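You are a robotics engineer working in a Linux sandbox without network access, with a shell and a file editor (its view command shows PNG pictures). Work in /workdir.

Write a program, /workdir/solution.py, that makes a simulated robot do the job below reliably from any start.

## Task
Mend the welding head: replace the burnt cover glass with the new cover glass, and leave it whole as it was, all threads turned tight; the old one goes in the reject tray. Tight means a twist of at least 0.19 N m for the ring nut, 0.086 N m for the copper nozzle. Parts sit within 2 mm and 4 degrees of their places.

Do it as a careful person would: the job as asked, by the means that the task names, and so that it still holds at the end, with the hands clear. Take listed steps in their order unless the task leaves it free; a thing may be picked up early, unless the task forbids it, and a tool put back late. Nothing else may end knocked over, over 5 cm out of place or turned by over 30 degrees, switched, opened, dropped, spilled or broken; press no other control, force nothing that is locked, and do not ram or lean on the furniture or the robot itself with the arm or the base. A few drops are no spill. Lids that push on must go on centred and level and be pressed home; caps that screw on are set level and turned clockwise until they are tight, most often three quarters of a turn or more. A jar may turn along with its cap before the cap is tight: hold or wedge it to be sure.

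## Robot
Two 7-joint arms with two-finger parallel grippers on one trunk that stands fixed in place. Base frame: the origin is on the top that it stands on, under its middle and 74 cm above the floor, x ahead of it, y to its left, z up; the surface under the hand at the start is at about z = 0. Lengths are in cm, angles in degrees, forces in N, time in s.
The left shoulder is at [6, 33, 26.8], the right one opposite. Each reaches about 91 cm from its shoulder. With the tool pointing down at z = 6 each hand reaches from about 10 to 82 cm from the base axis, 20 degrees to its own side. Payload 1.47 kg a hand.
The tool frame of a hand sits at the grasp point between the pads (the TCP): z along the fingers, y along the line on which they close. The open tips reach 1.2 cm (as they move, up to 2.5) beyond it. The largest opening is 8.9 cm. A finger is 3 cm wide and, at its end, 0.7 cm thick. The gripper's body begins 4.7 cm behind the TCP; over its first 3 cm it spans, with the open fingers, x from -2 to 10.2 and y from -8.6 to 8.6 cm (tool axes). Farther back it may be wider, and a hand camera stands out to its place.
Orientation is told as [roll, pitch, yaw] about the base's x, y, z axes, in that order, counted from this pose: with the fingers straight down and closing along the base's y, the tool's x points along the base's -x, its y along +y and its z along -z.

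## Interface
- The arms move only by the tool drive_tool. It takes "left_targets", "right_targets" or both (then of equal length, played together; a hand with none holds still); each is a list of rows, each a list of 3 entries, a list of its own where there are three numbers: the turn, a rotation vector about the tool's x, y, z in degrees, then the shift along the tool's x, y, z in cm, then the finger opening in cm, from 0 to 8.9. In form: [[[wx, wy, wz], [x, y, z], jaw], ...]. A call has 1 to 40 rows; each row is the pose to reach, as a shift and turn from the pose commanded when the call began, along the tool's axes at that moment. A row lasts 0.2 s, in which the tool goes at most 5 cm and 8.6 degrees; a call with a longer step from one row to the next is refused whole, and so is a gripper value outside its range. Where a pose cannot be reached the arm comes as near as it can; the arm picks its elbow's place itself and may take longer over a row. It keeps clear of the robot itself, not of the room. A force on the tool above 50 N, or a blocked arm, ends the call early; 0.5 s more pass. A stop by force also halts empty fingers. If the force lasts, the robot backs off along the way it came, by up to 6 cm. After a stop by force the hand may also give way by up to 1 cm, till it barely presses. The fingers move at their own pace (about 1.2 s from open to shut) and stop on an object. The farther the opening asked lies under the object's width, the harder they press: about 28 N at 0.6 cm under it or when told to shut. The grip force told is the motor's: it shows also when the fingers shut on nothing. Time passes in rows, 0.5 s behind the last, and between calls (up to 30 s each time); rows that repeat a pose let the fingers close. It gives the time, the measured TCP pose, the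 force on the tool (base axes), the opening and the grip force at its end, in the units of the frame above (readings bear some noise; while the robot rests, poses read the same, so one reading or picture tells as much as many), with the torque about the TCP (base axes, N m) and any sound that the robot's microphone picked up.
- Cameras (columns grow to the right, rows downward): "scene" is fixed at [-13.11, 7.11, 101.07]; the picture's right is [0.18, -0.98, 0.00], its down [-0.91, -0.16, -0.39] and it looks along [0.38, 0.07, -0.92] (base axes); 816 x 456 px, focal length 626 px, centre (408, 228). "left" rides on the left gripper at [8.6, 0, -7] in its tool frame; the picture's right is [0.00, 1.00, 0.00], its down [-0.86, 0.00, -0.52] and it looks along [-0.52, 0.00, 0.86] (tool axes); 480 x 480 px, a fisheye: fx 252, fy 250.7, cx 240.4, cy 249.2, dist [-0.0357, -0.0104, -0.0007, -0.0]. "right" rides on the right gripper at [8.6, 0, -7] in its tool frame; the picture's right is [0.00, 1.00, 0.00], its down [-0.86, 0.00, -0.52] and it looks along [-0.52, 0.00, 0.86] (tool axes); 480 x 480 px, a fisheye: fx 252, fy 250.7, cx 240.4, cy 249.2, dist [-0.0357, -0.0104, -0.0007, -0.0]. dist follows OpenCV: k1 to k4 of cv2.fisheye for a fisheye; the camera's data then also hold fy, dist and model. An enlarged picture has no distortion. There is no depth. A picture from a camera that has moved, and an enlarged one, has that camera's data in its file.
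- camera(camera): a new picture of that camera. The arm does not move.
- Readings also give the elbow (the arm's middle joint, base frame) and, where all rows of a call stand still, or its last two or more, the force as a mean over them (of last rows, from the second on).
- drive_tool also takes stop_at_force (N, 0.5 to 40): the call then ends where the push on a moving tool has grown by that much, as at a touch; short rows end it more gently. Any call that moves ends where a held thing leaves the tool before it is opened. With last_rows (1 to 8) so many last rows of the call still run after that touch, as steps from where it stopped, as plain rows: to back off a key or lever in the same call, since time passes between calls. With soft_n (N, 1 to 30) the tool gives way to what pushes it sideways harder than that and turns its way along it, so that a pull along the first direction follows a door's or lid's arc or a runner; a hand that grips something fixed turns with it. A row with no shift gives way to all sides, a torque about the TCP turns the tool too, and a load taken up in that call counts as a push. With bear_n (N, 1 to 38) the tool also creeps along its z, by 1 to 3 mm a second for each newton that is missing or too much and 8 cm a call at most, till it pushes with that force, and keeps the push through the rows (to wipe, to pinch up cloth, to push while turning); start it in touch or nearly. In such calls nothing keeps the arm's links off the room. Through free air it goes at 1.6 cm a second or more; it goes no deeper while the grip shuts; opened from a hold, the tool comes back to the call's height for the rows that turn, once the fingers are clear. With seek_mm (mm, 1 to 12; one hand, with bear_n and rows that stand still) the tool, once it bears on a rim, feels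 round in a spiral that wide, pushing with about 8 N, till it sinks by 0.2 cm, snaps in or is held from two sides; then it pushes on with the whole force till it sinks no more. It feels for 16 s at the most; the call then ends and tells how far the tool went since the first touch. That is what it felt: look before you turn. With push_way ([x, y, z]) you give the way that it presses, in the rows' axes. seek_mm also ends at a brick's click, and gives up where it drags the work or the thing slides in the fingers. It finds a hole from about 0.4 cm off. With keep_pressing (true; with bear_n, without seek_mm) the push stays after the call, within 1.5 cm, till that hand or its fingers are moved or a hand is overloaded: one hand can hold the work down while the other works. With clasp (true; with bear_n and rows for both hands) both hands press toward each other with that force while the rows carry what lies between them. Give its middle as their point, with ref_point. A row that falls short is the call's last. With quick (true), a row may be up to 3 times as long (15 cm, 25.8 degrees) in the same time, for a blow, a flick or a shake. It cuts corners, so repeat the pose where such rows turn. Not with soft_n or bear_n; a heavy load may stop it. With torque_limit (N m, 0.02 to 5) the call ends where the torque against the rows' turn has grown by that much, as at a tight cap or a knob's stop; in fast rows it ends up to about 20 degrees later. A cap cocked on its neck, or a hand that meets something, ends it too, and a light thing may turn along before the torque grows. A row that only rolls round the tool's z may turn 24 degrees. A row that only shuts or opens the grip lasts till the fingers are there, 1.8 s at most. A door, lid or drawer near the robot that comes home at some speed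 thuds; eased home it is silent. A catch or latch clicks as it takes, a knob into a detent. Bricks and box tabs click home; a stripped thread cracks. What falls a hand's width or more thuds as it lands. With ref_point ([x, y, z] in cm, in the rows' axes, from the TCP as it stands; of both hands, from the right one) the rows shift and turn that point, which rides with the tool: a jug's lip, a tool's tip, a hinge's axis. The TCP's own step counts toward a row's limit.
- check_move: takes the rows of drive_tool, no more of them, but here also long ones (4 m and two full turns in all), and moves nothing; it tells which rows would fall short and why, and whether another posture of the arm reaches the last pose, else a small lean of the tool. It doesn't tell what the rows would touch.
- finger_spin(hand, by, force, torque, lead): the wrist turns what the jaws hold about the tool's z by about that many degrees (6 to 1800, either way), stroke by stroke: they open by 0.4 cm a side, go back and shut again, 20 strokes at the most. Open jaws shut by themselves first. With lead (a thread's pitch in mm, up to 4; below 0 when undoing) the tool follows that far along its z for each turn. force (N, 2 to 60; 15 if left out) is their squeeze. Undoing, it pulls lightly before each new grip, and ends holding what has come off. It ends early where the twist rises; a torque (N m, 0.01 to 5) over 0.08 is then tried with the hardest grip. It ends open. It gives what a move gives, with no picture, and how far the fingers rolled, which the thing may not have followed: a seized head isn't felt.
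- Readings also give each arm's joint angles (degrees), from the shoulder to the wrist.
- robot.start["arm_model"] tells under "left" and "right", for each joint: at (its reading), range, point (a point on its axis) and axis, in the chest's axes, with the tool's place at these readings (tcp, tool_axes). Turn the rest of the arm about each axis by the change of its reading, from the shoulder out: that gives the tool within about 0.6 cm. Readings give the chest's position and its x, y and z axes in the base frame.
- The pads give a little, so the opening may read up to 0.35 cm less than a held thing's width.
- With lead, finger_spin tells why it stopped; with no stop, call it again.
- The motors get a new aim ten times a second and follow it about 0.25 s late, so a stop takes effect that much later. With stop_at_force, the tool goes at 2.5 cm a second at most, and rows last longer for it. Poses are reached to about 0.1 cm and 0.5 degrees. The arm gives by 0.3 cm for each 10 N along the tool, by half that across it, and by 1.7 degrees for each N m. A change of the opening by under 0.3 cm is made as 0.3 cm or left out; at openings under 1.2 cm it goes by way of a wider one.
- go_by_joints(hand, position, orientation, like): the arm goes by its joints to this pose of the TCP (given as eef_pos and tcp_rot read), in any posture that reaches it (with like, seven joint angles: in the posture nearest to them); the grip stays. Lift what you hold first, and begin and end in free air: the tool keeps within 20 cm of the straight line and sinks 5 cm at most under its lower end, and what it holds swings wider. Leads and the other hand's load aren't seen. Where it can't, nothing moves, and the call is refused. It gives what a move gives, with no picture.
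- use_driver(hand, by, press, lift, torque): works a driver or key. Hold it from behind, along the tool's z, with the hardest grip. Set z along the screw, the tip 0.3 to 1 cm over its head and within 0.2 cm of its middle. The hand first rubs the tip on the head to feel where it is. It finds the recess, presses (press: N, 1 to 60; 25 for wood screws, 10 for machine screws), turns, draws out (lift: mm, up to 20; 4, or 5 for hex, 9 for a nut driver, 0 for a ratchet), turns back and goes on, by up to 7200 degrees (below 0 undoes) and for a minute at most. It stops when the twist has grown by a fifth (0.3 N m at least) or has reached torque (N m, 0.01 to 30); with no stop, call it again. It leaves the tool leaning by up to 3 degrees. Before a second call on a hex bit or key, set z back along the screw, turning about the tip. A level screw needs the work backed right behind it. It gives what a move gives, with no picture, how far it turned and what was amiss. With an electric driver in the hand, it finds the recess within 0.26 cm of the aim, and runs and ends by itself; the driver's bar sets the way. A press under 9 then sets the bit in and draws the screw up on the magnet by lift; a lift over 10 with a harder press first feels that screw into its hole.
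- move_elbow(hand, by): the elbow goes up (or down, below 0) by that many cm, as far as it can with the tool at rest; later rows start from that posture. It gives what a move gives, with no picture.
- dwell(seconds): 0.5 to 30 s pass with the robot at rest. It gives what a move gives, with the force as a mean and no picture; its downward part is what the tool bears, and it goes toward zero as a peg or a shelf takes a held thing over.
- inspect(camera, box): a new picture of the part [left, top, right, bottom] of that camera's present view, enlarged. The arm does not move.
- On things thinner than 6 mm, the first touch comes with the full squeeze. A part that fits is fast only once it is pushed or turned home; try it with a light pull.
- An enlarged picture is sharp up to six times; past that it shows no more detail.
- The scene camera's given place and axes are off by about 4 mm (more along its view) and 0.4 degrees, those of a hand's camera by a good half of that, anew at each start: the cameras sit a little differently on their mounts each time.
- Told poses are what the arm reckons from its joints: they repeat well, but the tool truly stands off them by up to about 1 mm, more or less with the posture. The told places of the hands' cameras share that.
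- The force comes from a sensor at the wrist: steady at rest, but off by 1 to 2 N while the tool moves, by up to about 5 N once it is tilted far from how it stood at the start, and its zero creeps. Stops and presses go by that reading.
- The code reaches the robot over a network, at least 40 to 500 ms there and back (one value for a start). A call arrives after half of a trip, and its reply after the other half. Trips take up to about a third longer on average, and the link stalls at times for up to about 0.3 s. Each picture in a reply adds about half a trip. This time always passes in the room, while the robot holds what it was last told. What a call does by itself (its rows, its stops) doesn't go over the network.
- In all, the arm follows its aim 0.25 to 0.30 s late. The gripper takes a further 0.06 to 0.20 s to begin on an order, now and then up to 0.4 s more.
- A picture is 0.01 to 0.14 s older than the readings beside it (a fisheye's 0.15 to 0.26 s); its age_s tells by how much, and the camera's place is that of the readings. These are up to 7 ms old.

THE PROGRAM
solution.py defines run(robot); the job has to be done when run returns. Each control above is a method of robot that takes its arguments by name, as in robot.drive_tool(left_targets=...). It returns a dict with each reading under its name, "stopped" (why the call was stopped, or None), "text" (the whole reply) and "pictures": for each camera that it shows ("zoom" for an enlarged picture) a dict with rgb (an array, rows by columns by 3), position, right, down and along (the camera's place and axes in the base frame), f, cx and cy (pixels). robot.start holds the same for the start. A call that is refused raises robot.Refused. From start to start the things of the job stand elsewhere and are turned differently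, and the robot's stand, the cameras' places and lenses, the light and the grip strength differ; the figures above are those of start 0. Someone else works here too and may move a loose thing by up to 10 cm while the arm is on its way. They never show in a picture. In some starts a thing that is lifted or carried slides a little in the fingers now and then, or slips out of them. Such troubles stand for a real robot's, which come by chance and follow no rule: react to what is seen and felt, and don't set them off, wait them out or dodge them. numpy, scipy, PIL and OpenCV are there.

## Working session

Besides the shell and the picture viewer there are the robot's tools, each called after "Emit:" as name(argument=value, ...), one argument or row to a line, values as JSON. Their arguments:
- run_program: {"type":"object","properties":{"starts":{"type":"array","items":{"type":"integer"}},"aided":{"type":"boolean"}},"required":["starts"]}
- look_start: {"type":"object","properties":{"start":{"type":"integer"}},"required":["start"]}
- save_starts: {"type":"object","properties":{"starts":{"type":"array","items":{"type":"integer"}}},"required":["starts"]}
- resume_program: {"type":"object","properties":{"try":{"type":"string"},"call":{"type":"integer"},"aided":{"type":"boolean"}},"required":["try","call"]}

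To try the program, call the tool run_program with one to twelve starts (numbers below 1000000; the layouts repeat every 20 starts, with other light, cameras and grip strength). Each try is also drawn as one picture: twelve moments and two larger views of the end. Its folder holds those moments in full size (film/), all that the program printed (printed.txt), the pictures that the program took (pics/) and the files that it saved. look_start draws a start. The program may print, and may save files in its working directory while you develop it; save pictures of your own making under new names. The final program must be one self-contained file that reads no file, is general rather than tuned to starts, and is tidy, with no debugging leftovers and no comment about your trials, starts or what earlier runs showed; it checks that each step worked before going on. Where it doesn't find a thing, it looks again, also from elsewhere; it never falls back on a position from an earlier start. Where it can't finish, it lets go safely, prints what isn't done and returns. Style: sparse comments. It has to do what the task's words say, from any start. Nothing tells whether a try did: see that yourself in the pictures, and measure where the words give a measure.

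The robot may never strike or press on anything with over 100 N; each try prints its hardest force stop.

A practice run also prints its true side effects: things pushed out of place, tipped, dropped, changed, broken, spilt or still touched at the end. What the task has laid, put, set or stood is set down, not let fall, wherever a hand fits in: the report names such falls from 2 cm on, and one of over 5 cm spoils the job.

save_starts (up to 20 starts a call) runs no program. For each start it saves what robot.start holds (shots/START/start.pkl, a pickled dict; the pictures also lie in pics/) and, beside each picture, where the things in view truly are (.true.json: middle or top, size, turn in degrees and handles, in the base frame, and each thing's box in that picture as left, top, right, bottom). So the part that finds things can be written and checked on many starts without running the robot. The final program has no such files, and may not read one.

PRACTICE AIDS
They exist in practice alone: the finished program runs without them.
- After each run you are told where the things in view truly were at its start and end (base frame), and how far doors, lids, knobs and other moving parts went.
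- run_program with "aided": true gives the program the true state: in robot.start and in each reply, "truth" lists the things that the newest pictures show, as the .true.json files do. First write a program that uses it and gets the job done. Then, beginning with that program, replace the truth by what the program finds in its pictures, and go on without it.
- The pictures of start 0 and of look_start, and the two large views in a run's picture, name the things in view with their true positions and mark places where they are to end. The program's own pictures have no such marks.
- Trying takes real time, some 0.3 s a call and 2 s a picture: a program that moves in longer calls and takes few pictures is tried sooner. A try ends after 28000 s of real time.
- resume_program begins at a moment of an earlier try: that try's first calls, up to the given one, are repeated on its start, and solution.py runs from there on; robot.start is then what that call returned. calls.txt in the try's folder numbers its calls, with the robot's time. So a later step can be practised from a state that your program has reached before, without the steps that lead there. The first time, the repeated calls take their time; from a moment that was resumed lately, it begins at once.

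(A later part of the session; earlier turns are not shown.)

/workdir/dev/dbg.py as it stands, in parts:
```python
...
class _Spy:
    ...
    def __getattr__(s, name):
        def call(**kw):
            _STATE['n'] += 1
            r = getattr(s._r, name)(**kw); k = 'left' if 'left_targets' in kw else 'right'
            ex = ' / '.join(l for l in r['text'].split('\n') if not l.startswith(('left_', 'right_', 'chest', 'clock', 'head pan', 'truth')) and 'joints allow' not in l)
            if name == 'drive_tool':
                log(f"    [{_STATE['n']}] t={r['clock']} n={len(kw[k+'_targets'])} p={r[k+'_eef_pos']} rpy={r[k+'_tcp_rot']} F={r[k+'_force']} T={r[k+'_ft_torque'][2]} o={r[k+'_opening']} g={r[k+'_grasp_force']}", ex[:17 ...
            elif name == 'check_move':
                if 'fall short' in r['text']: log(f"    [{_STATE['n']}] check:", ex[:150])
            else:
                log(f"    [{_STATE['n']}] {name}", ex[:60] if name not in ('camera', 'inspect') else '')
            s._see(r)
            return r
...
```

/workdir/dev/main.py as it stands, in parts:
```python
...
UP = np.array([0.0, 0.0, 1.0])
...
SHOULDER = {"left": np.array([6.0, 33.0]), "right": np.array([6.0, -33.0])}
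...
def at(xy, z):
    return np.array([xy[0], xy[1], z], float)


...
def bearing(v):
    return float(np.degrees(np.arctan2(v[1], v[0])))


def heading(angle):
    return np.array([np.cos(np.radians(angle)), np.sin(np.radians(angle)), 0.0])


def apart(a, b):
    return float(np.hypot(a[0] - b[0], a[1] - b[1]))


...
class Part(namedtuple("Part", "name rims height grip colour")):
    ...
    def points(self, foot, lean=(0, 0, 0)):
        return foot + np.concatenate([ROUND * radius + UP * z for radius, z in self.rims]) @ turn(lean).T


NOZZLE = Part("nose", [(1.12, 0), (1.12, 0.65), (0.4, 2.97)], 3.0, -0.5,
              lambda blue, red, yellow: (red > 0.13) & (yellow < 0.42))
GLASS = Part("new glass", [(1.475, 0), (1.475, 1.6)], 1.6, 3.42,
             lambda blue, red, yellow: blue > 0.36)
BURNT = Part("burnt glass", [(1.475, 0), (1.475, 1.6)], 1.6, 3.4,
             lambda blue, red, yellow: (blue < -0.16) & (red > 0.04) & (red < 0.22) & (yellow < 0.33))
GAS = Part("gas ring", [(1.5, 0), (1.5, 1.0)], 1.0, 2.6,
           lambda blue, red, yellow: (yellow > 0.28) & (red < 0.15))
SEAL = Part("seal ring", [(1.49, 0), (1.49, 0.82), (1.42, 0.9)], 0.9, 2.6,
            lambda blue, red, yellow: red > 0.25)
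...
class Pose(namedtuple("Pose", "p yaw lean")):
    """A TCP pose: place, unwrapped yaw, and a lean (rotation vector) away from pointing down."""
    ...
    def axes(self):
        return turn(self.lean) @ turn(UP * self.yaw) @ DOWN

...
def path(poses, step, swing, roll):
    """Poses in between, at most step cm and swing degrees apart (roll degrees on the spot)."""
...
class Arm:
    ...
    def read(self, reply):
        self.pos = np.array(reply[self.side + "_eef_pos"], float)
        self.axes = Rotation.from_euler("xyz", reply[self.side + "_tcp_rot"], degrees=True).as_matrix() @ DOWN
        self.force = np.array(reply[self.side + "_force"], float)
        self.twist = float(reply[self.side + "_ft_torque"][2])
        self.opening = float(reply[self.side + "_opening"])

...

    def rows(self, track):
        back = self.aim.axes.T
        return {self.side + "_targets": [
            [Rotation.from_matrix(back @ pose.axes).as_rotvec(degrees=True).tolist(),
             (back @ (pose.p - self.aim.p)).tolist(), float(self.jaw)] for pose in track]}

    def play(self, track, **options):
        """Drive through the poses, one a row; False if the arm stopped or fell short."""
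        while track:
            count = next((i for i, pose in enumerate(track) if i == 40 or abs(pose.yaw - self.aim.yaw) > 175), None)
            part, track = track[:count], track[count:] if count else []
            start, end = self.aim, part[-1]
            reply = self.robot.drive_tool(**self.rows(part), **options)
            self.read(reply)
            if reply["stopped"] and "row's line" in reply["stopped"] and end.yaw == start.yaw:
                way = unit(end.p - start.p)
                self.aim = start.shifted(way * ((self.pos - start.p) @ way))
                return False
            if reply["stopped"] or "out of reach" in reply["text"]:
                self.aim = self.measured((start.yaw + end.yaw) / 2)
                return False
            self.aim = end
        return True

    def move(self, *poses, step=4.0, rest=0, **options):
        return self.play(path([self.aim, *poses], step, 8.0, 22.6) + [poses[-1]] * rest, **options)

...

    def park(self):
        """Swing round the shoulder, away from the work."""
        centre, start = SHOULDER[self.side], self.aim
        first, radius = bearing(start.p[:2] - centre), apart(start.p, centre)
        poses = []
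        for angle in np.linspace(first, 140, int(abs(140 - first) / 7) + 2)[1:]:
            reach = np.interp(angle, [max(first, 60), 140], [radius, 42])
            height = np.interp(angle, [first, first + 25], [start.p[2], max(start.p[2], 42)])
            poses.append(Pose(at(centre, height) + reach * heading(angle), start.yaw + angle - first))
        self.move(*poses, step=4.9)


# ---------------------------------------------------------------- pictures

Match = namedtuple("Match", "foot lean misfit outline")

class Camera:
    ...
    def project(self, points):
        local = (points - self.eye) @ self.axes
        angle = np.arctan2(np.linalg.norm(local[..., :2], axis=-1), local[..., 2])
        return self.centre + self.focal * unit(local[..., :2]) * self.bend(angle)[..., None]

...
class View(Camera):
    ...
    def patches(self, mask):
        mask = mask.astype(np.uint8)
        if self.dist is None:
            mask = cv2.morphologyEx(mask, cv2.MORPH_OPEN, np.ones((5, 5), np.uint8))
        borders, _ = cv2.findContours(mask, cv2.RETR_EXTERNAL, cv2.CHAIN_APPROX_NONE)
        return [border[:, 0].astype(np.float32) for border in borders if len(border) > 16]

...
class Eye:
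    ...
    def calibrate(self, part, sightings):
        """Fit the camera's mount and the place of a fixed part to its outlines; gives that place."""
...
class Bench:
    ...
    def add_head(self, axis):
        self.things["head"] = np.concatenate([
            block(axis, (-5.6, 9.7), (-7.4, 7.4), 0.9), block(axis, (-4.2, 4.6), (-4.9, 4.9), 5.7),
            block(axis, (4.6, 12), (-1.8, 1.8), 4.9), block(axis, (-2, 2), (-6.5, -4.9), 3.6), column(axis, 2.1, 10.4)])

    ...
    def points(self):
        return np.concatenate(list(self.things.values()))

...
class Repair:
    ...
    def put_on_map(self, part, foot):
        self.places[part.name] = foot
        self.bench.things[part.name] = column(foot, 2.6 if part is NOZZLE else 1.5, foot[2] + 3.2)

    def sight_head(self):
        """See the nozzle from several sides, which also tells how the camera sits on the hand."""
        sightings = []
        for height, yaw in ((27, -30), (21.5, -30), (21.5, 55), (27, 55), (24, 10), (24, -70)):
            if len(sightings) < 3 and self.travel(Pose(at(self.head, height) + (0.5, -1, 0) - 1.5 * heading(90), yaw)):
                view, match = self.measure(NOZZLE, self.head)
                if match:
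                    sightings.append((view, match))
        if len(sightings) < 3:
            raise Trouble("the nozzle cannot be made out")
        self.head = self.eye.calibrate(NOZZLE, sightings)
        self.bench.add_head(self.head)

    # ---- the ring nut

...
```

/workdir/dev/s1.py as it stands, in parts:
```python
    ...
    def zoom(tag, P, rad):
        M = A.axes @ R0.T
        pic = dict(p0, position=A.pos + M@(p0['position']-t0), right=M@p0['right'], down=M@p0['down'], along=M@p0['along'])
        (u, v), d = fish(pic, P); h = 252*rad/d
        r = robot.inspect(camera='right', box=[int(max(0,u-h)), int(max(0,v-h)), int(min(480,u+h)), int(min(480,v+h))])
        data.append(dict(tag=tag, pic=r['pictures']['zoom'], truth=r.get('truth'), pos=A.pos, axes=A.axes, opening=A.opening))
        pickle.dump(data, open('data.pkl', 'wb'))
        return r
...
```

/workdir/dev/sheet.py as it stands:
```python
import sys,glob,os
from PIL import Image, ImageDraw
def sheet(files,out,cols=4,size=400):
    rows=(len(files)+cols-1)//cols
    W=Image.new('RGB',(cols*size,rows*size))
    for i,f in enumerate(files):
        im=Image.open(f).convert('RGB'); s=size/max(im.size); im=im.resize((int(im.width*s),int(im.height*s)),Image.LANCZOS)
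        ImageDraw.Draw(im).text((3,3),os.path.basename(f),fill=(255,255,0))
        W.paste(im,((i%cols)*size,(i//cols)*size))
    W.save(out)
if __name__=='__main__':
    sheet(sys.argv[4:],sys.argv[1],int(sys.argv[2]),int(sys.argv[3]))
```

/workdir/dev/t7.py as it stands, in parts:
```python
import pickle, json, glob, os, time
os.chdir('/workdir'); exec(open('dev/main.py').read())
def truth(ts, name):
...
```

```bash
cd /workdir && cat runs/014_start1/log.txt | cut -c1-200 | tail -32; grep -h "calibrate\|check" runs/014_start*/log.txt | cut -c1-220 | sed 's/(nose.*=/=/'
```

```text
      matches nose (Match([26.85  9.84 14.3 ], lean [0. 0.], misfit 0.051), Match([26.84  9.82 14.3 ], lean [0. 0.], misfit 0.060), Match([26.83  9.85 14.3 ], lean [0. 0.], misfit 0.124))
< find_head  = view
> search (new glass, 0)
    [4] camera 
      matches new glass (Match([ 17.57 -18.96   0.  ], lean [0. 0.], misfit 0.055), Match([ 17.53 -19.01   0.  ], lean [0. 0.], misfit 0.207), Match([ 38.29 -63.45   0.  ], lean [0. 0.], misfit 0.741)
< spot (view, new glass, 0) = [ 17.57 -18.96   0.  ]
< search  = [ 17.57 -18.96   0.  ]
> find_tray ()
    [5] camera 
    [6] t=9.2 n=1 p=[24.96, -0.01, 38.6] rpy=[0.0, 0.0, 0.0] F=[-0.2, 0.0, -0.3] T=0.0 o=5.81 g=0.1 
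> sight_head ()
    [8] t=11.1 n=5 p=[27.32, 7.33, 27.0] rpy=[0.0, 0.2, -30.1] F=[0.2, 0.0, -0.1] T=0.0 o=5.81 g=0.0 
> measure (nose, [26.83  9.85 14.3 ])
    [9] inspect 
      matches nose (Match([26.94  9.98 14.3 ], lean [0. 0.], misfit 0.012))
< measure  = (view, Match([26.94  9.98 14.3 ], lean [0. 0.], misfit 0.012))
    [11] t=12.6 n=3 p=[27.35, 7.33, 21.54] rpy=[0.0, 0.1, -30.1] F=[0.1, -0.1, -0.3] T=-0.01 o=5.81 g=0.0 
> measure (nose, [26.83  9.85 14.3 ])
    [12] inspect 
      matches nose (Match([26.92  9.97 14.3 ], lean [0. 0.], misfit 0.011))
< measure  = (view, Match([26.92  9.97 14.3 ], lean [0. 0.], misfit 0.011))
    [14] t=14.5 n=5 p=[27.35, 7.34, 21.56] rpy=[0.2, 0.1, 55.1] F=[0.0, 0.0, -0.1] T=0.0 o=5.81 g=0.0 
> measure (nose, [26.83  9.85 14.3 ])
    [15] inspect 
      matches nose (Match([27.01  9.91 14.3 ], lean [0. 0.], misfit 0.010))
< measure  = (view, Match([27.01  9.91 14.3 ], lean [0. 0.], misfit 0.010))
< calibrate (nose, ((view, Match([26.94  9.98 14.3 ], lean [0. 0.], misfit 0.012)), (view, Match([26.92  9.97 14.3 ], lean [0. 0.], misfit 0.011)), (view, Match([27.01  9.91 14.3 ], lean [0. 0.], misf
> find_stroke ()
    [17] check: right hand would fall short: row 7, 8, 9, 10, 11 (row 7: joint 7 at its end (1 is at the shoulder); short by 0.2 cm and 106.0 degrees; another posture
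    [18] check: right hand would fall short: row 8, 9, 10, 11, 12, 13 (row 8: joint 7 at its end (1 is at the shoulder); short by 0.1 cm and 106.0 degrees; another po
    [19] check: right hand would fall short: row 10, 11, 12, 13, 14, 15, 16, 17 (row 10: joint 1, 7 at its end (1 is at the shoulder); short by 0.1 cm and 93.0 degree
    [20] check: right hand would fall short: row 6, 7, 8, 9, 10, 11, 12, 13, 14, 15, 16, 17 (row 6: the arm would meet the other arm; short by 0.0 cm and 7.0 degrees;
< calibrate = [27. 
    [17] check: right hand would fall short: row 7, 8, 9, 10, 11 (row 7: joint 7 at its end (1 is at the shoulder); short by 0.2 cm and 106.0 degrees; another posture
    [18] check: right hand would fall short: row 8, 9, 10, 11, 12, 13 (row 8: joint 7 at its end (1 is at the shoulder); short by 0.1 cm and 106.0 degrees; another po
    [19] check: right hand would fall short: row 10, 11, 12, 13, 14, 15, 16, 17 (row 10: joint 1, 7 at its end (1 is at the shoulder); short by 0.1 cm and 93.0 degree
    [20] check: right hand would fall short: row 6, 7, 8, 9, 10, 11, 12, 13, 14, 15, 16, 17 (row 6: the arm would meet the other arm; short by 0.0 cm and 7.0 degrees;
< calibrate = [12.0
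    [17] check: right hand would fall short: row 10, 11, 12, 13, 14, 15, 16, 17 (row 10: joint 7 at its end (1 is at the shoulder); short by 0.0 cm and 102.0 degrees;
    [18] check: right hand would fall short: row 10, 11, 12, 13, 14, 15, 16, 17, 18 (row 10: joint 2, 7 at its end (1 is at the shoulder); short by 0.1 cm and 84.0 de
    [19] check: right hand would fall short: row 11, 12, 13, 14, 15, 16, 17, 18, 19 (row 11: joint 2, 7 at its end (1 is at the shoulder); short by 0.1 cm and 93.0 de
    [20] check: right hand would fall short: row 10, 11, 12, 13, 14, 15, 16, 17, 18 (row 10: joint 7 at its end (1 is at the shoulder); short by 0.0 cm and 110.0 degr
< calibrate = [17.0
    [17] check: right hand would fall short: row 10, 11, 12, 13, 14, 15, 16, 17 (row 10: joint 7 at its end (1 is at the shoulder); short by 0.0 cm and 110.0 degrees;
    [18] check: right hand would fall short: row 10, 11, 12, 13, 14, 15, 16, 17 (row 10: joint 2, 7 at its end (1 is at the shoulder); short by 0.0 cm and 84.0 degree
    [19] check: right hand would fall short: row 10, 11, 12, 13, 14, 15, 16, 17, 18 (row 10: joint 2, 7 at its end (1 is at the shoulder); short by 0.1 cm and 93.0 de
    [20] check: right hand would fall short: row 11, 12, 13, 14, 15, 16, 17, 18, 19 (row 11: joint 1, 7 at its end (1 is at the shoulder); short by 0.1 cm and 107.0 d
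    [7] check: right hand would fall short: row 3 (row 3: the arm would meet the other arm; short by 0.6 cm and 1.0 degrees; no clear posture reaches the last pose f
    [8] check: right hand would fall short: row 3 (row 3: the arm would meet the other arm; short by 0.6 cm and 1.0 degrees; no clear posture reaches the last pose f
    [9] check: right hand would fall short: row 5 (row 5: the arm would meet the other arm; short by 1.3 cm and 0.0 degrees; no clear posture reaches the last pose f
    [10] check: right hand would fall short: row 5 (row 5: the arm would meet the other arm; short by 0.6 cm and 0.0 degrees; no clear posture reaches the last pose f
< calibrate = [27.0
    [21] check: right hand would fall short: row 3, 4, 5, 6, 7, 8, 9, 10, 11 (row 3: the arm would meet the other arm; short by 0.4 cm and 18.0 degrees; another postu
    [22] check: right hand would fall short: row 3, 4, 5, 6, 7, 8, 9, 10, 11, 12 (row 3: the arm would meet the other arm; short by 0.4 cm and 18.0 degrees; another p
    [23] check: right hand would fall short: row 8, 9, 10, 11, 12, 13, 14, 15 (row 8: joint 7 at its end (1 is at the shoulder); short by 0.0 cm and 111.0 degrees; an
    [24] check: right hand would fall short: row 9, 10, 11, 12, 13, 14, 15, 16 (row 9: joint 7 at its end (1 is at the shoulder); short by 0.1 cm and 102.0 degrees; a
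    [26] check: right hand would fall short: row 3, 4, 5, 6, 7, 8 (row 3: the arm would meet the other arm; short by 0.7 cm and 19.0 degrees; another posture of the a
    [27] check: right hand would fall short: row 3, 4, 5, 6, 7, 8, 9 (row 3: the arm would meet the other arm; short by 0.7 cm and 20.0 degrees; another posture of th
```

```bash
cd /workdir && sed -n 1,12p runs/014_start2/log.txt | cut -c1-200; ls runs/014_start2/film; python3 dev/sheet.py /tmp/a.png 2 800 runs/014_start2/film/*1[01]*.png runs/014_start14/film/*1[01]*.png; grep -h "^\[-\?[0-9]" runs/013_start*/printed.txt; python3 - <<'E'
import pickle
s=pickle.load(open('/workdir/shots/2/start.pkl','rb')); print(s['left_joint angles'], s['left_eef_pos'])
for j in s['arm_model']['left']['joints']: print(j)
E
```

```text
        * new cover glass [12.1, 0.9, 0.8] tilt 0 yaw 85.0
        * nose cone [27.0, 25.0, 11.4] tilt 0 yaw -90.0
        * spatter shield [27.0, 25.0, 13.9] tilt 0 yaw -90.0
        * ring nut [27.0, 25.0, 9.0] tilt 0 yaw -90.0
        * copper nozzle [27.0, 25.0, 15.8] tilt 0 yaw -90.0
        * reject tray [21.6, 7.5, 1.3] tilt 0 yaw -84.0
    [1] t=4.7 n=20 p=[-26.2, 60.0, 42.02] rpy=[0.0, 0.0, 124.9] F=[0.0, 0.0, 0.4] T=-0.01 o=8.88 g=0.0 
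    [2] t=6.3 n=5 p=[24.99, -0.05, 36.0] rpy=[0.0, -0.1, 0.0] F=[0.1, 0.0, -0.1] T=0.0 o=8.88 g=0.0 
> find_head ()
    [3] camera 
      matches nose (Match([26.88 24.38 14.3 ], lean [0. 0.], misfit 0.059), Match([26.9 24.4 14.3], lean [0. 0.], misfit 0.080), Match([26.94 24.49 14.3 ], lean [0. 0.], misfit 0.112))
< find_head  = view
00_0s.png
01_0s.png
02_6s.png
03_6s.png
04_6s.png
05_6s.png
06_11s.png
07_11s.png
08_11s.png
09_11s.png
10_16s.png
11_16s.png
[-15.9, -69.1, -44.5, 87.9, -63.2, 132.7, -115.6]
[-110.1, -9.7, -26.3, 94.5, -4.3, 94.4, 164.2]
[-121.9, -9.0, -16.0, 94.5, -2.4, 94.2, 110.6]
[-105.0, -9.9, -30.6, 94.3, -4.8, 94.5, 168.1]
[-92.1, -12.0, -40.9, 94.5, -7.9, 94.6, 171.9]
[-19.3, -65.8, -47.5, 87.9, -59.6, 129.1, -107.0]
[-20.6, -62.7, -48.9, 86.3, -57.6, 127.6, -108.4]
[-18.0, -67.2, -46.2, 88.0, -61.2, 130.6, -125.9]
[-39.8, -35.1, 18.0, 130.2, 10.3, 83.6, 153.9] [36.03, 41.03, 32.73]Traceback (most recent call last):
  File "<stdin>", line 3, in <module>
KeyError: 'joints'
```

View /tmp/a.png

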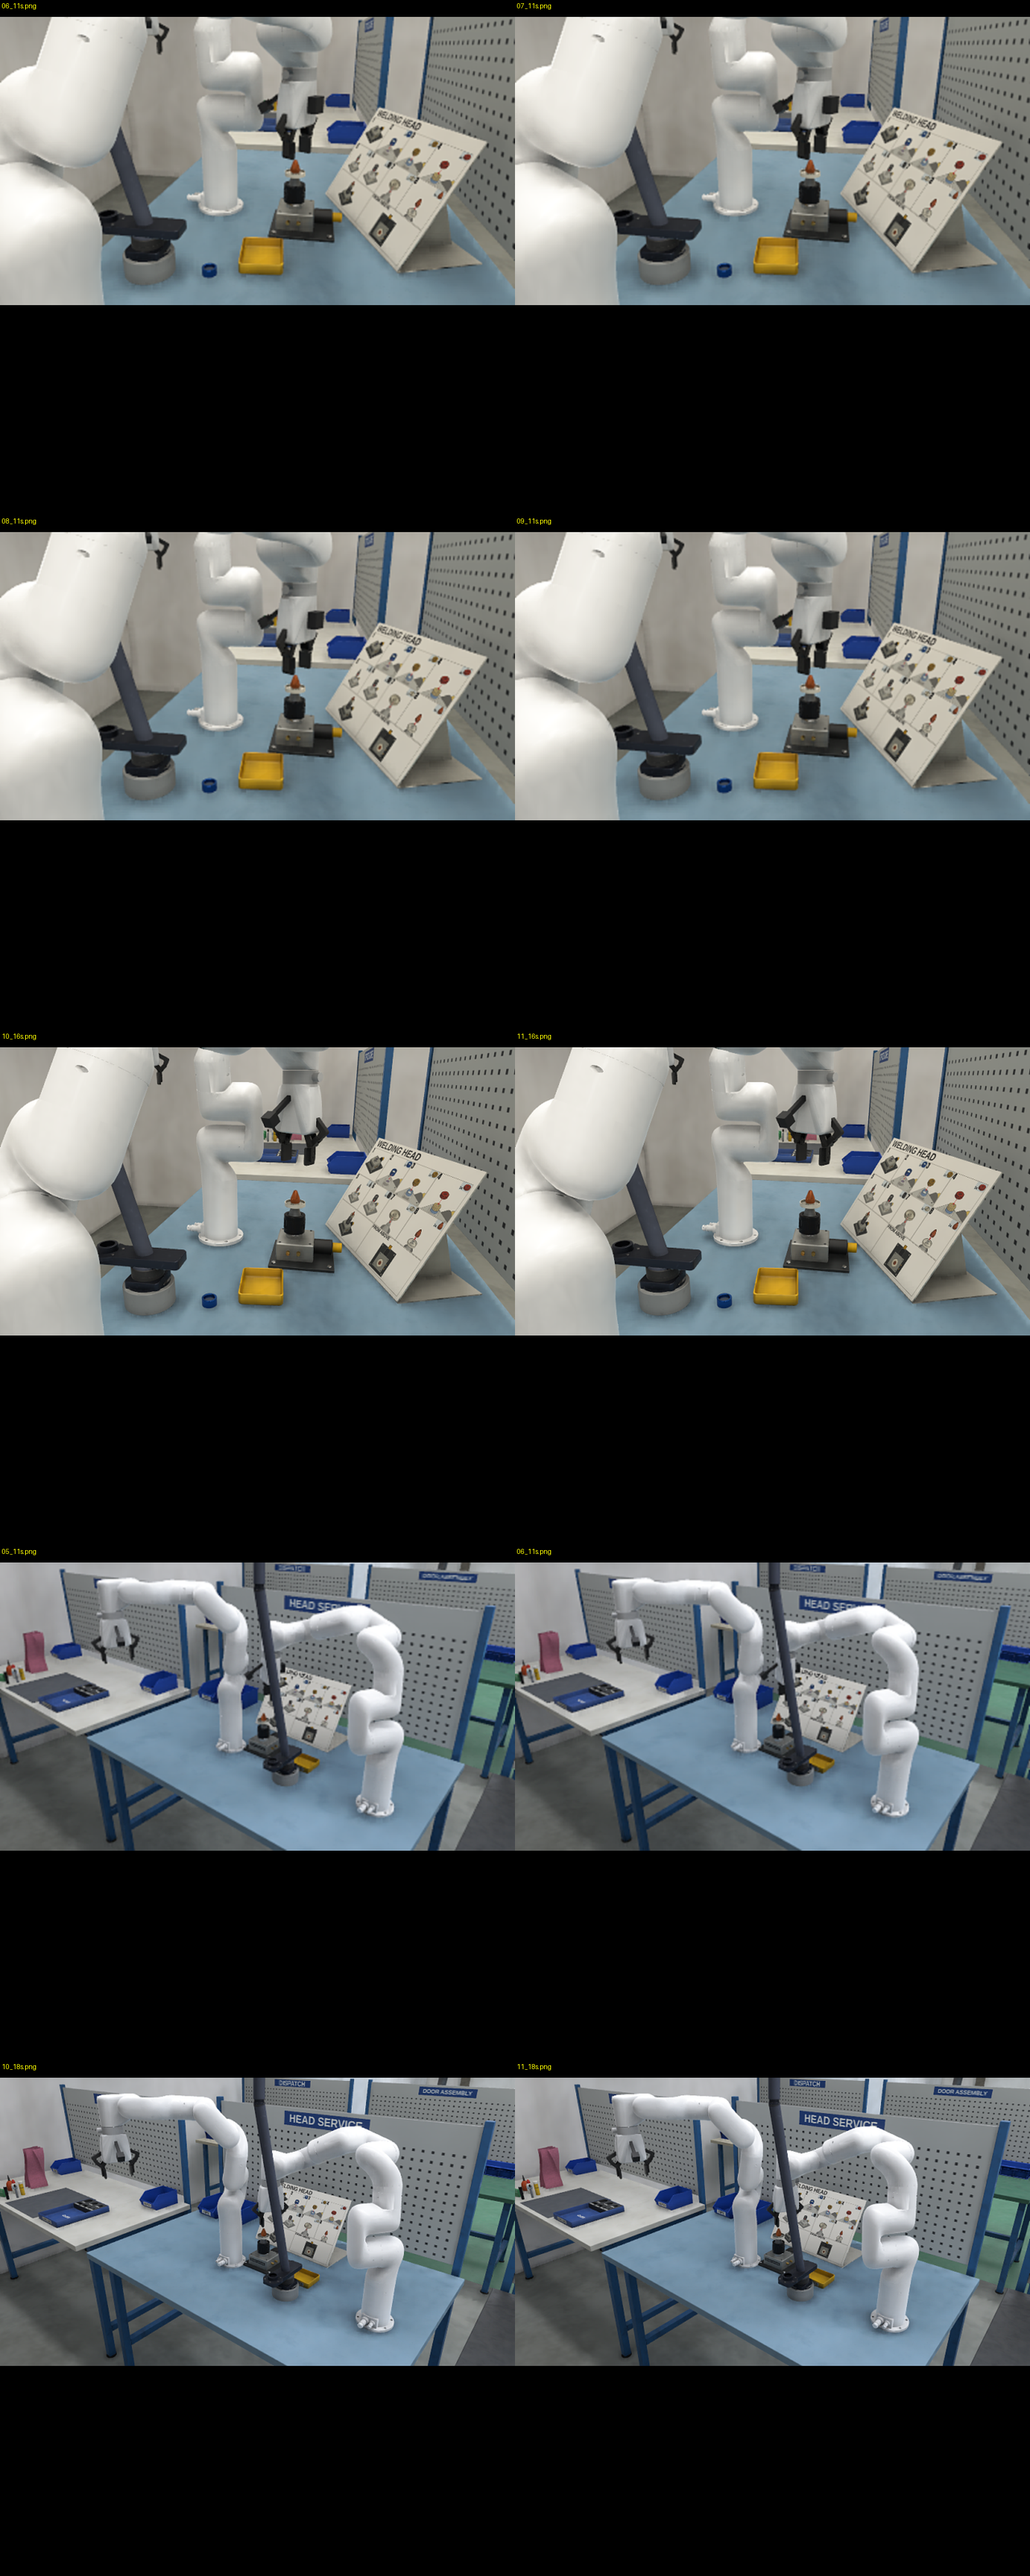

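```bash
cd /workdir && python3 - <<'E'
s=open('dev/main.py').read()
a=s.index('    def park(self):'); b=s.index('# ---------------------------------------------------------------- pictures')
s=s[:a]+'''    def park(self):
        """Swing the left arm round its shoulder and turn its bulky joints away from the work."""
        centre, start = SHOULDER[self.side], self.aim
        first, radius = bearing(start.p[:2] - centre), apart(start.p, centre)
        angles = np.linspace(first, 140, int(abs(140 - first) / 10) + 2)
        reaches = np.interp(angles, [max(first, 60), 140], [radius, 42])
        self.move(*(Pose(at(centre, 42) + reach * heading(angle), start.yaw) for angle, reach in zip(angles, reaches)))
        try:
            self.robot.go_by_joints(hand=self.side, position=self.pos.tolist(), orientation=[0, 0, self.aim.yaw],
                                    like=[-180, -9, 40, 94, 0, 94, 35])
        except self.robot.Refused:
            pass


'''+s[b:]
a=s.index('    def rows(self, track):'); b=s.index('    def play(')
s=s[:a]+'''    def rows(self, track):
        back, rows = self.aim.axes.T, []
        for pose in track:
            spin = Rotation.from_matrix(back @ pose.axes).as_rotvec(degrees=True)
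            if abs(pose.yaw - self.aim.yaw) > 175:
                spin = UP * (self.aim.yaw - pose.yaw)
            rows.append([spin.tolist(), (back @ (pose.p - self.aim.p)).tolist(), float(self.jaw)])
        return {self.side + "_targets": rows}

'''+s[b:]
s=s.replace("""        self.head = self.eye.calibrate(NOZZLE, sightings)
        self.bench.add_head(self.head)
""","""        self.head = self.eye.calibrate(NOZZLE, sightings)
        self.bench.add_head(self.head)
        self.put_on_map(NOZZLE, self.head)
""")
open('dev/main.py','w').write(s)
d=open('dev/dbg.py').read()
d=d.replace("""ex[:60] if name not in ('camera', 'inspect') else '')""","""ex[:60] + str(r.get('left_joint angles')) if name not in ('camera', 'inspect') else '')""")
open('dev/dbg.py','w').write(d)
E
cat dev/main.py dev/dbg.py > solution.py
```

```text
(no output)
```

Emit:
run_program(
  starts=[2,14],
  aided=true,
)

```text
start 2: the program ran to its end; ended at 88 s after 69 calls; force stops 0; side effects: head nut is still touched; picture: runs/015_start2/film.png
truly, at the start (base frame, cm): new cover glass middle [12.1, 0.9, 0.8], turned 85.0 degrees; nose cone middle [27.0, 25.0, 11.4], turned -90.0 degrees; spatter shield middle [27.0, 25.0, 13.9], turned -90.0 degrees; ring nut middle [27.0, 25.0, 9.0], turned -90.0 degrees; copper nozzle middle [27.0, 25.0, 15.8], turned -90.0 degrees; reject tray top [21.6, 7.5, 0.4], turned -84.0 degrees; leaflet middle [51.1, 30.2, 13.3], turned -71.0 degrees; reject tray middle [21.6, 7.5, 1.3], turned -84.0 degrees
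truly, at the end (base frame, cm): new cover glass middle [12.1, 0.9, 0.8], turned 85.0 degrees; gas ring middle [27.0, 25.0, 8.7], turned -90.0 degrees; seal ring middle [27.0, 25.0, 9.7], turned -90.0 degrees; nose cone middle [33.0, 10.0, 3.8], turned -146.0 degrees; spatter shield middle [33.0, 10.0, 6.3], turned -146.0 degrees; ring nut middle [33.1, 10.0, 2.3], turned -123.0 degrees; copper nozzle middle [33.0, 10.0, 8.1], turned -146.0 degrees; burnt cover glass middle [27.0, 25.0, 7.7], turned -90.0 degrees; reject tray top [21.6, 7.5, 0.4], turned -84.0 degrees; reject tray middle [21.6, 7.5, 1.3], turned -84.0 degrees; leaflet middle [51.1, 30.2, 13.3], turned -71.0 degrees
Not done: the nose does not go down
t 88.2 calls 69

start 14: the program ran to its end; ended at 21 s after 34 calls; force stops 0; side effects: none; picture: runs/015_start14/film.png
truly, at the start (base frame, cm): new cover glass middle [4.6, 10.3, 0.8], turned 76.0 degrees; nose cone middle [12.0, 20.0, 11.4], turned -90.0 degrees; spatter shield middle [12.0, 20.0, 13.9], turned -90.0 degrees; ring nut middle [12.0, 20.0, 9.0], turned -90.0 degrees; copper nozzle middle [12.0, 20.0, 15.8], turned -90.0 degrees; reject tray top [12.6, 0.5, 0.4], turned -90.0 degrees; leaflet middle [38.3, 17.9, 13.3], turned -94.0 degrees; bench bin middle [43.0, 78.0, 4.3], turned -93.0 degrees; bench bin middle [43.0, 62.0, 4.3], turned -90.0 degrees
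truly, at the end (base frame, cm): new cover glass middle [4.6, 10.3, 0.8], turned 76.0 degrees; nose cone middle [12.0, 20.0, 11.4], turned -90.0 degrees; spatter shield middle [12.0, 20.0, 13.9], turned -90.0 degrees; ring nut middle [12.0, 20.0, 9.0], turned -90.0 degrees; copper nozzle middle [12.0, 20.0, 15.8], turned -90.0 degrees; reject tray top [12.6, 0.5, 0.4], turned -90.0 degrees; reject tray middle [12.6, 0.5, 1.3], turned -90.0 degrees; leaflet middle [38.3, 17.9, 13.3], turned -94.0 degrees
Not done: the hand cannot get to the ring nut
t 16.9 calls 34
```

```bash
cd /workdir && grep -v "matches\|measure" runs/015_start2/log.txt | cut -c1-210 | sed -n '7,9p;24,200p' | grep -v "\* \(spatter\|copper\)" | tail -62; echo; sed -n 7,9p runs/015_start14/log.txt | cut -c1-200; tail -14 runs/015_start14/log.txt | cut -c1-200
```

```text
    [3] t=11.2 n=5 p=[25.03, -0.03, 35.9] rpy=[0.0, -0.1, 0.0] F=[0.1, 0.2, -0.2] T=0.0 o=8.88 g=0.2 
    [13] inspect 
    [15] t=18.8 n=5 p=[27.44, 21.82, 21.56] rpy=[-0.1, 0.1, 54.9] F=[0.1, 0.0, 0.0] T=0.0 o=5.8 g=0.1 
    [16] inspect 
< calibrate (nose, ((view, Match([26.92 24.79 14.3 ], lean [0. 0.], misfit 0.020)), (view, Match([26.9  24.84 14.3 ], lean [0. 0.], misfit 0.013)), (view, Match([27.17 24.88 14.3 ], lean [0. 0.], misfit 0.019))
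> find_stroke ()
> undo_nut ()
    [33] t=25.6 n=21 p=[27.03, 25.03, 21.56] rpy=[-0.2, -0.1, -101.2] F=[0.0, 0.0, 0.0] T=0.0 o=5.8 g=0.1 
    [34] t=26.6 n=2 p=[27.03, 25.06, 17.49] rpy=[-0.2, -0.2, -101.1] F=[-0.2, -0.2, -0.1] T=-0.01 o=5.8 g=0.2 
    [35] t=29.2 n=10 p=[26.99, 24.97, 12.87] rpy=[-0.2, -0.2, -101.1] F=[-0.1, -0.2, 0.0] T=0.0 o=5.8 g=0.1 
    [36] t=31.1 n=1 p=[26.98, 24.98, 12.9] rpy=[-0.2, -0.2, -101.1] F=[-0.1, -0.2, 0.1] T=0.0 o=5.08 g=27.3 
    [37] t=33.1 n=7 p=[27.0, 25.01, 12.97] rpy=[-0.2, 0.0, 56.2] F=[-0.4, 0.0, 0.1] T=0.03 o=5.08 g=27.5 
        * ring nut [27.0, 25.0, 9.1] tilt 0 yaw 67.0
    [38] t=34.3 n=1 p=[26.99, 25.01, 12.96] rpy=[-0.2, 0.0, 56.2] F=[-0.2, 0.0, -0.1] T=-0.01 o=5.75 g=0.1 
    [39] t=36.5 n=7 p=[27.02, 24.97, 12.98] rpy=[-0.2, -0.1, -101.6] F=[-0.2, -0.1, -0.3] T=-0.01 o=5.75 g=0.1 
    [40] t=38.4 n=1 p=[27.0, 25.0, 13.02] rpy=[-0.2, 0.0, -101.1] F=[-0.5, 0.2, 0.1] T=0.0 o=5.08 g=27.5 
    [41] t=40.4 n=7 p=[26.98, 24.98, 13.09] rpy=[-0.2, -0.1, 56.5] F=[-0.4, -0.1, 0.3] T=-0.03 o=5.08 g=27.6 
    [42] t=41.9 n=1 p=[26.98, 24.98, 13.08] rpy=[-0.2, -0.1, 56.5] F=[-0.3, 0.0, -0.1] T=0.0 o=5.75 g=0.1 
    [43] t=44.1 n=7 p=[26.99, 25.0, 13.05] rpy=[-0.1, -0.1, -101.4] F=[-0.4, -0.1, 0.0] T=0.0 o=5.75 g=0.0 
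    [44] t=46.1 n=1 p=[26.99, 25.0, 13.06] rpy=[-0.1, 0.0, -101.4] F=[-0.2, 0.2, 0.2] T=0.0 o=5.08 g=27.4 
    [45] t=48.1 n=7 p=[26.98, 24.98, 13.13] rpy=[-0.1, -0.1, 56.2] F=[-0.1, -0.1, 0.3] T=0.03 o=5.08 g=27.4 
        * ring nut [27.0, 25.0, 9.2] tilt 0 yaw 23.0
    [46] t=49.1 n=1 p=[26.98, 24.98, 13.12] rpy=[-0.1, -0.1, 56.2] F=[-0.2, 0.1, -0.1] T=0.0 o=5.75 g=0.1 
    [47] t=51.1 n=7 p=[26.99, 25.03, 13.14] rpy=[-0.1, -0.1, -101.8] F=[-0.1, 0.1, 0.0] T=0.0 o=5.75 g=0.1 
    [48] t=52.8 n=1 p=[26.99, 25.0, 13.15] rpy=[-0.1, -0.1, -101.2] F=[-0.2, 0.1, 0.1] T=0.0 o=5.08 g=27.5 
    [49] t=54.9 n=7 p=[26.98, 24.99, 13.22] rpy=[-0.1, -0.2, 56.5] F=[-0.3, 0.0, 0.3] T=0.03 o=5.08 g=27.4 
        * ring nut [27.0, 25.0, 9.3] tilt 0 yaw -180.0
    [50] t=56.1 n=1 p=[26.98, 24.99, 13.21] rpy=[-0.1, -0.2, 56.5] F=[-0.3, 0.1, 0.0] T=-0.01 o=5.75 g=0.2 
    [51] t=58.1 n=7 p=[26.99, 25.04, 13.23] rpy=[-0.2, -0.1, -101.4] F=[0.0, 0.0, 0.2] T=-0.01 o=5.75 g=0.1 
    [52] t=59.8 n=1 p=[27.0, 25.02, 13.19] rpy=[-0.2, -0.1, -101.3] F=[-0.5, -0.1, 0.2] T=0.0 o=5.08 g=27.8 
    [53] t=61.8 n=7 p=[26.98, 24.99, 13.27] rpy=[-0.2, 0.0, 56.2] F=[-0.3, -0.5, 0.2] T=0.01 o=5.08 g=27.0 
    [54] t=63.0 n=1 p=[26.97, 24.99, 13.26] rpy=[-0.2, 0.0, 56.2] F=[-0.1, -0.1, -0.1] T=-0.01 o=5.75 g=0.2 
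    [55] t=65.0 n=7 p=[26.94, 25.08, 13.37] rpy=[0.1, 0.0, -101.5] F=[-0.4, 0.0, 0.2] T=0.0 o=5.75 g=0.0 
    [56] t=66.8 n=1 p=[26.97, 24.98, 13.32] rpy=[0.2, 0.0, -101.3] F=[-0.4, -0.1, 0.2] T=0.01 o=5.08 g=27.6 
    [57] t=68.8 n=7 p=[26.98, 25.0, 13.39] rpy=[0.1, -0.1, 56.4] F=[-0.3, 0.0, 0.3] T=0.0 o=5.08 g=27.7 
        * ring nut [27.0, 25.0, 9.4] tilt 0 yaw 135.0
    [58] t=70.0 n=1 p=[26.98, 25.0, 13.38] rpy=[0.1, -0.1, 56.4] F=[-0.3, -0.2, 0.0] T=-0.01 o=5.75 g=0.1 
    [59] t=72.0 n=7 p=[27.02, 25.01, 13.3] rpy=[-0.2, 0.0, -101.3] F=[-0.2, 0.2, -0.1] T=0.0 o=5.75 g=0.1 
    [60] t=73.8 n=1 p=[26.99, 25.03, 13.3] rpy=[-0.2, 0.0, -101.2] F=[-0.3, 0.0, 0.0] T=0.0 o=5.08 g=27.8 
    [61] t=75.9 n=7 p=[27.01, 24.98, 13.37] rpy=[-0.2, 0.0, 56.5] F=[-0.7, -0.1, 0.0] T=0.0 o=5.08 g=28.1 
        * ring nut [27.0, 25.0, 9.5] tilt 0 yaw -67.0
    [62] t=78.1 n=8 p=[26.98, 25.02, 14.16] rpy=[-0.2, 0.0, 56.4] F=[-0.5, -0.1, -1.1] T=-0.01 o=5.08 g=28.1 
        * ring nut [27.0, 25.0, 10.3] tilt 0 yaw -67.0
    [63] t=79.5 n=4 p=[26.99, 24.97, 20.54] rpy=[-0.3, 0.0, 56.4] F=[-0.2, -0.1, -2.4] T=-0.01 o=5.08 g=27.2 
        * nose cone [27.0, 25.0, 16.8] tilt 0 yaw -90.0
        * ring nut [27.0, 25.0, 16.6] tilt 0 yaw -67.0
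> hover ([33. 10.  0.], 6.10, 12)
    [65] t=82.5 n=11 p=[33.0, 9.95, 12.01] rpy=[0.1, 0.1, -0.1] F=[-0.2, 0.0, -2.6] T=-0.01 o=5.08 g=27.0 
        * nose cone [33.0, 10.0, 8.3] tilt 0 yaw -146.0
        * ring nut [33.0, 10.0, 8.1] tilt 0 yaw -124.0
> set_down ([33.  10.   6.6], 6.20)
    [66] t=83.5 n=2 p=[33.0, 9.97, 12.03] rpy=[0.1, 0.1, 0.0] F=[-0.3, -0.1, -2.5] T=-0.01 o=5.08 g=28.1 
> in_hand ()
    [67] inspect 
< in_hand  = ([-0.23 -0.02  0.49], [ 0.   -9.41  0.  ])
> touch_down (5.61)
    [68] t=86.3 n=4 p=[33.06, 10.03, 7.0] rpy=[0.1, 0.1, 0.0] F=[-0.4, 0.1, -0.8] T=0.0 o=5.08 g=27.2 
        * nose cone [33.0, 10.0, 3.8] tilt 0 yaw -146.0
        * ring nut [33.1, 10.0, 3.1] tilt 0 yaw -123.0
    [69] t=88.2 n=10 p=[33.01, 10.01, 6.18] rpy=[0.0, 0.0, 0.0] F=[-0.4, -0.1, 0.2] T=0.0 o=5.08 g=27.2 stopped in row 6 (right hand): the force on the tool changed by as much as was asked; the commanded pose n
        * ring nut [33.1, 10.0, 2.3] tilt 0 yaw -123.0
< touch_down  = 0.57

    [2] go_by_joints [-169.3, -9.8, 25.5, 94.7, 4.2, 94.1, 36.2]
    [3] t=7.2 n=3 p=[24.99, -0.02, 42.42] rpy=[0.0, -0.1, 0.0] F=[0.1, 0.0, -0.1] T=0.0 o=8.88 g=0.0 
        * reject tray [12.6, 0.5, 1.3] tilt 0 yaw -90.0
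    [16] inspect 
      matches nose (Match([12.06 19.97 14.3 ], lean [0. 0.], misfit 0.028))
< measure  = (view, Match([12.06 19.97 14.3 ], lean [0. 0.], misfit 0.028))
< calibrate (nose, ((view, Match([12.11 19.91 14.3 ], lean [0. 0.], misfit 0.022)), (view, Match([12.08 19.93 14.3 ], lean [0. 0.], misfit 0.014)), (view, Match([12.06 19.97 14.3 ], lean [0. 0.], misf
> find_stroke ()
    [17] check: right hand would fall short: row 2, 3, 4 (row 2: the arm would meet the other arm; short by 1.3 cm and 24.0 degrees; another posture of the arm reache
    [18] check: right hand would fall short: row 3, 4, 5, 6 (row 3: the arm would meet the other arm; short by 1.3 cm and 24.0 degrees; another posture of the arm rea
    [19] check: right hand would fall short: row 8 (row 8: the arm would meet the other arm; short by 0.4 cm and 0.0 degrees; another posture of the arm reaches the l
    [20] check: right hand would fall short: row 6 (row 6: the arm would meet the other arm; short by 0.4 cm and 0.0 degrees; another posture of the arm reaches the l
> undo_nut ()
    [31] check: right hand would fall short: row 19, 20 (row 19: the arm would meet the robot's body; short by 4.3 cm and 0.0 degrees; another posture of the arm reac
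    [32] check: right hand would fall short: row 20, 21 (row 20: the arm would meet the robot's body; short by 4.3 cm and 0.0 degrees; another posture of the arm reac
    [33] check: right hand would fall short: row 21, 22 (row 21: the arm would meet the robot's body; short by 4.3 cm and 0.0 degrees; another posture of the arm reac
    [34] check: right hand would fall short: row 20, 21 (row 20: the arm would meet the robot's body; short by 4.3 cm and 0.0 degrees; another posture of the arm reac
```

```bash
cd /workdir && cat > dev/lib.py <<'E'
import pickle, json, glob, sys, os, time
os.chdir('/workdir')
exec(open('dev/main.py').read())
np.set_printoptions(linewidth=200,suppress=True)
def truth(ts, name):
    for t in ts:
        if t['name'] == name and 'centre' in t: return t
def save(path, rows, size=None):
    if size: rows=[[cv2.resize(i,(size,size),interpolation=cv2.INTER_AREA if size<i.shape[0] else cv2.INTER_CUBIC) for i in r] for r in rows]
    n=max(len(r) for r in rows); rows=[r+[np.zeros_like(r[0])]*(n-len(r)) for r in rows]
    cv2.imwrite(path, np.vstack([np.hstack(r) for r in rows])[:,:,::-1])
def loadpic(path):
    j=json.load(open(path[:-4]+'.json')); p={k:(np.array(v,float) if isinstance(v,list) else v) for k,v in j.items()}
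    p['rgb']=cv2.imread(path)[:,:,::-1].copy(); return p
def shots(run):
    out=[]
    for s in pickle.load(open(f'runs/{run}/shots.pkl','rb')):
        f=[x for x in glob.glob(f"runs/{run}/pics/{s['call']:03d}_*.png")]
        if f: s['view']=View(loadpic(f[0]),s['mount'],s['balance']); s['file']=f[0]; out.append(s)
    return out
PARTS={p.name:p for p in (NOZZLE,GLASS,BURNT,GAS,SEAL)}
def overlay(v,part,pts=None):
    im=v.picture['rgb'].copy()
    for b in v.patches(part.colour(*v.tints)): cv2.polylines(im,[b.astype(np.int32)],True,(0,255,0),1)
    if pts is not None:
        for u in v.project(pts): cv2.circle(im,tuple(np.round(u).astype(int)),1,(255,255,0),-1)
    return im
E
python3 - <<'E'
exec(open('/workdir/dev/lib.py').read())
S=shots('015_start2'); s=S[-1]; v=s['view']; print(s['file'], s['truth'], s['pos'], s['mount'])
foot=np.array(s['truth']['copper nozzle'][0])-1.5*UP
a=overlay(v,NOZZLE,NOZZLE.points(foot)); s2=S[-2]; b=overlay(s2['view'],NOZZLE,NOZZLE.points(np.array([27,25,14.3])))
save('/tmp/a.png',[[a,b]],900)
E
```

```text
runs/015_start2/pics/016_zoom.png {'new cover glass': ([12.1, 0.9, 0.8], 0, 85.0), 'nose cone': ([27.0, 25.0, 11.4], 0, -90.0), 'spatter shield': ([27.0, 25.0, 13.9], 0, -90.0), 'ring nut': ([27.0, 25.0, 9.0], 0, -90.0), 'copper nozzle': ([27.0, 25.0, 15.8], 0, -90.0), 'reject tray': ([21.6, 7.5, 1.3], 0, -84.0)} [27.44 21.82 21.56] [0. 0. 0. 0. 0. 0.]
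```

View /tmp/a.png

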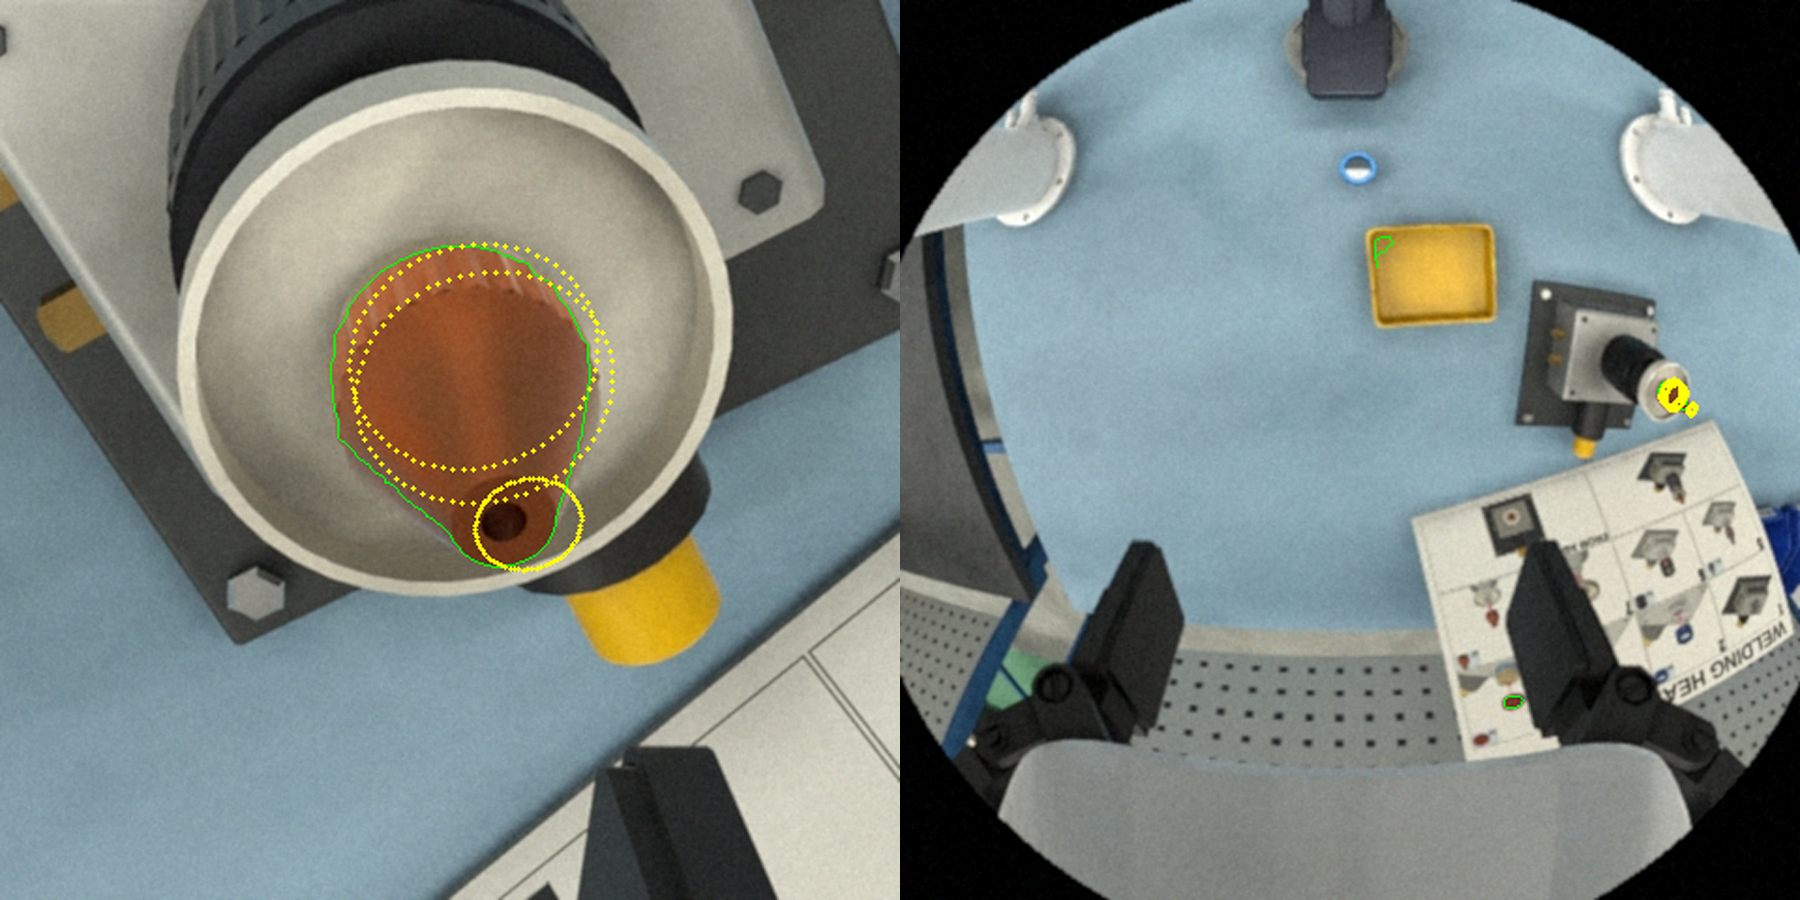

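```bash
cd /workdir && ls runs/015_start2/pics | tr '\n' ' '; tail -5 runs/015_start2/calls.txt | cut -c1-150; python3 - <<'E'
exec(open('/workdir/dev/lib.py').read())
s=pickle.load(open('runs/015_start2/shots.pkl','rb'))[-1]; f=sorted(glob.glob('runs/015_start2/pics/*zoom.png'))[-1]
v=View(loadpic(f),s['mount'],s['balance']); print(f,s['truth'], s['pos'], s['mount'])
foot=np.array(s['truth']['copper nozzle'][0])-1.5*UP
save('/tmp/a.png',[[overlay(v,NOZZLE,NOZZLE.points(foot))]],900)
E
```

```text
000_left.json 000_left.png 000_right.json 000_right.png 000_scene.json 000_scene.png 005_right.json 005_right.png 006_right.json 006_right.png 007_right.json 007_right.png 012_zoom.json 012_zoom.png 016_zoom.json 016_zoom.png 019_zoom.json 019_zoom.png 080_zoom.json 080_zoom.png 65 82.5 s drive_tool
66 83.5 s drive_tool
67 83.6 s inspect
68 86.3 s drive_tool
69 88.2 s drive_tool
runs/015_start2/pics/080_zoom.png {'new cover glass': ([12.1, 0.9, 0.8], 0, 85.0), 'nose cone': ([33.0, 10.0, 8.3], 0, -146.0), 'spatter shield': ([33.0, 10.0, 10.8], 0, -146.0), 'ring nut': ([33.0, 10.0, 8.1], 0, -124.0), 'copper nozzle': ([33.0, 9.9, 12.7], 0, -146.0), 'reject tray': ([21.6, 7.5, 1.3], 0, -84.0)} [33.    9.97 12.03] [ 0.15638398  0.0214668  -0.05788415  0.07833518  0.14849813  0.04753691]
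```

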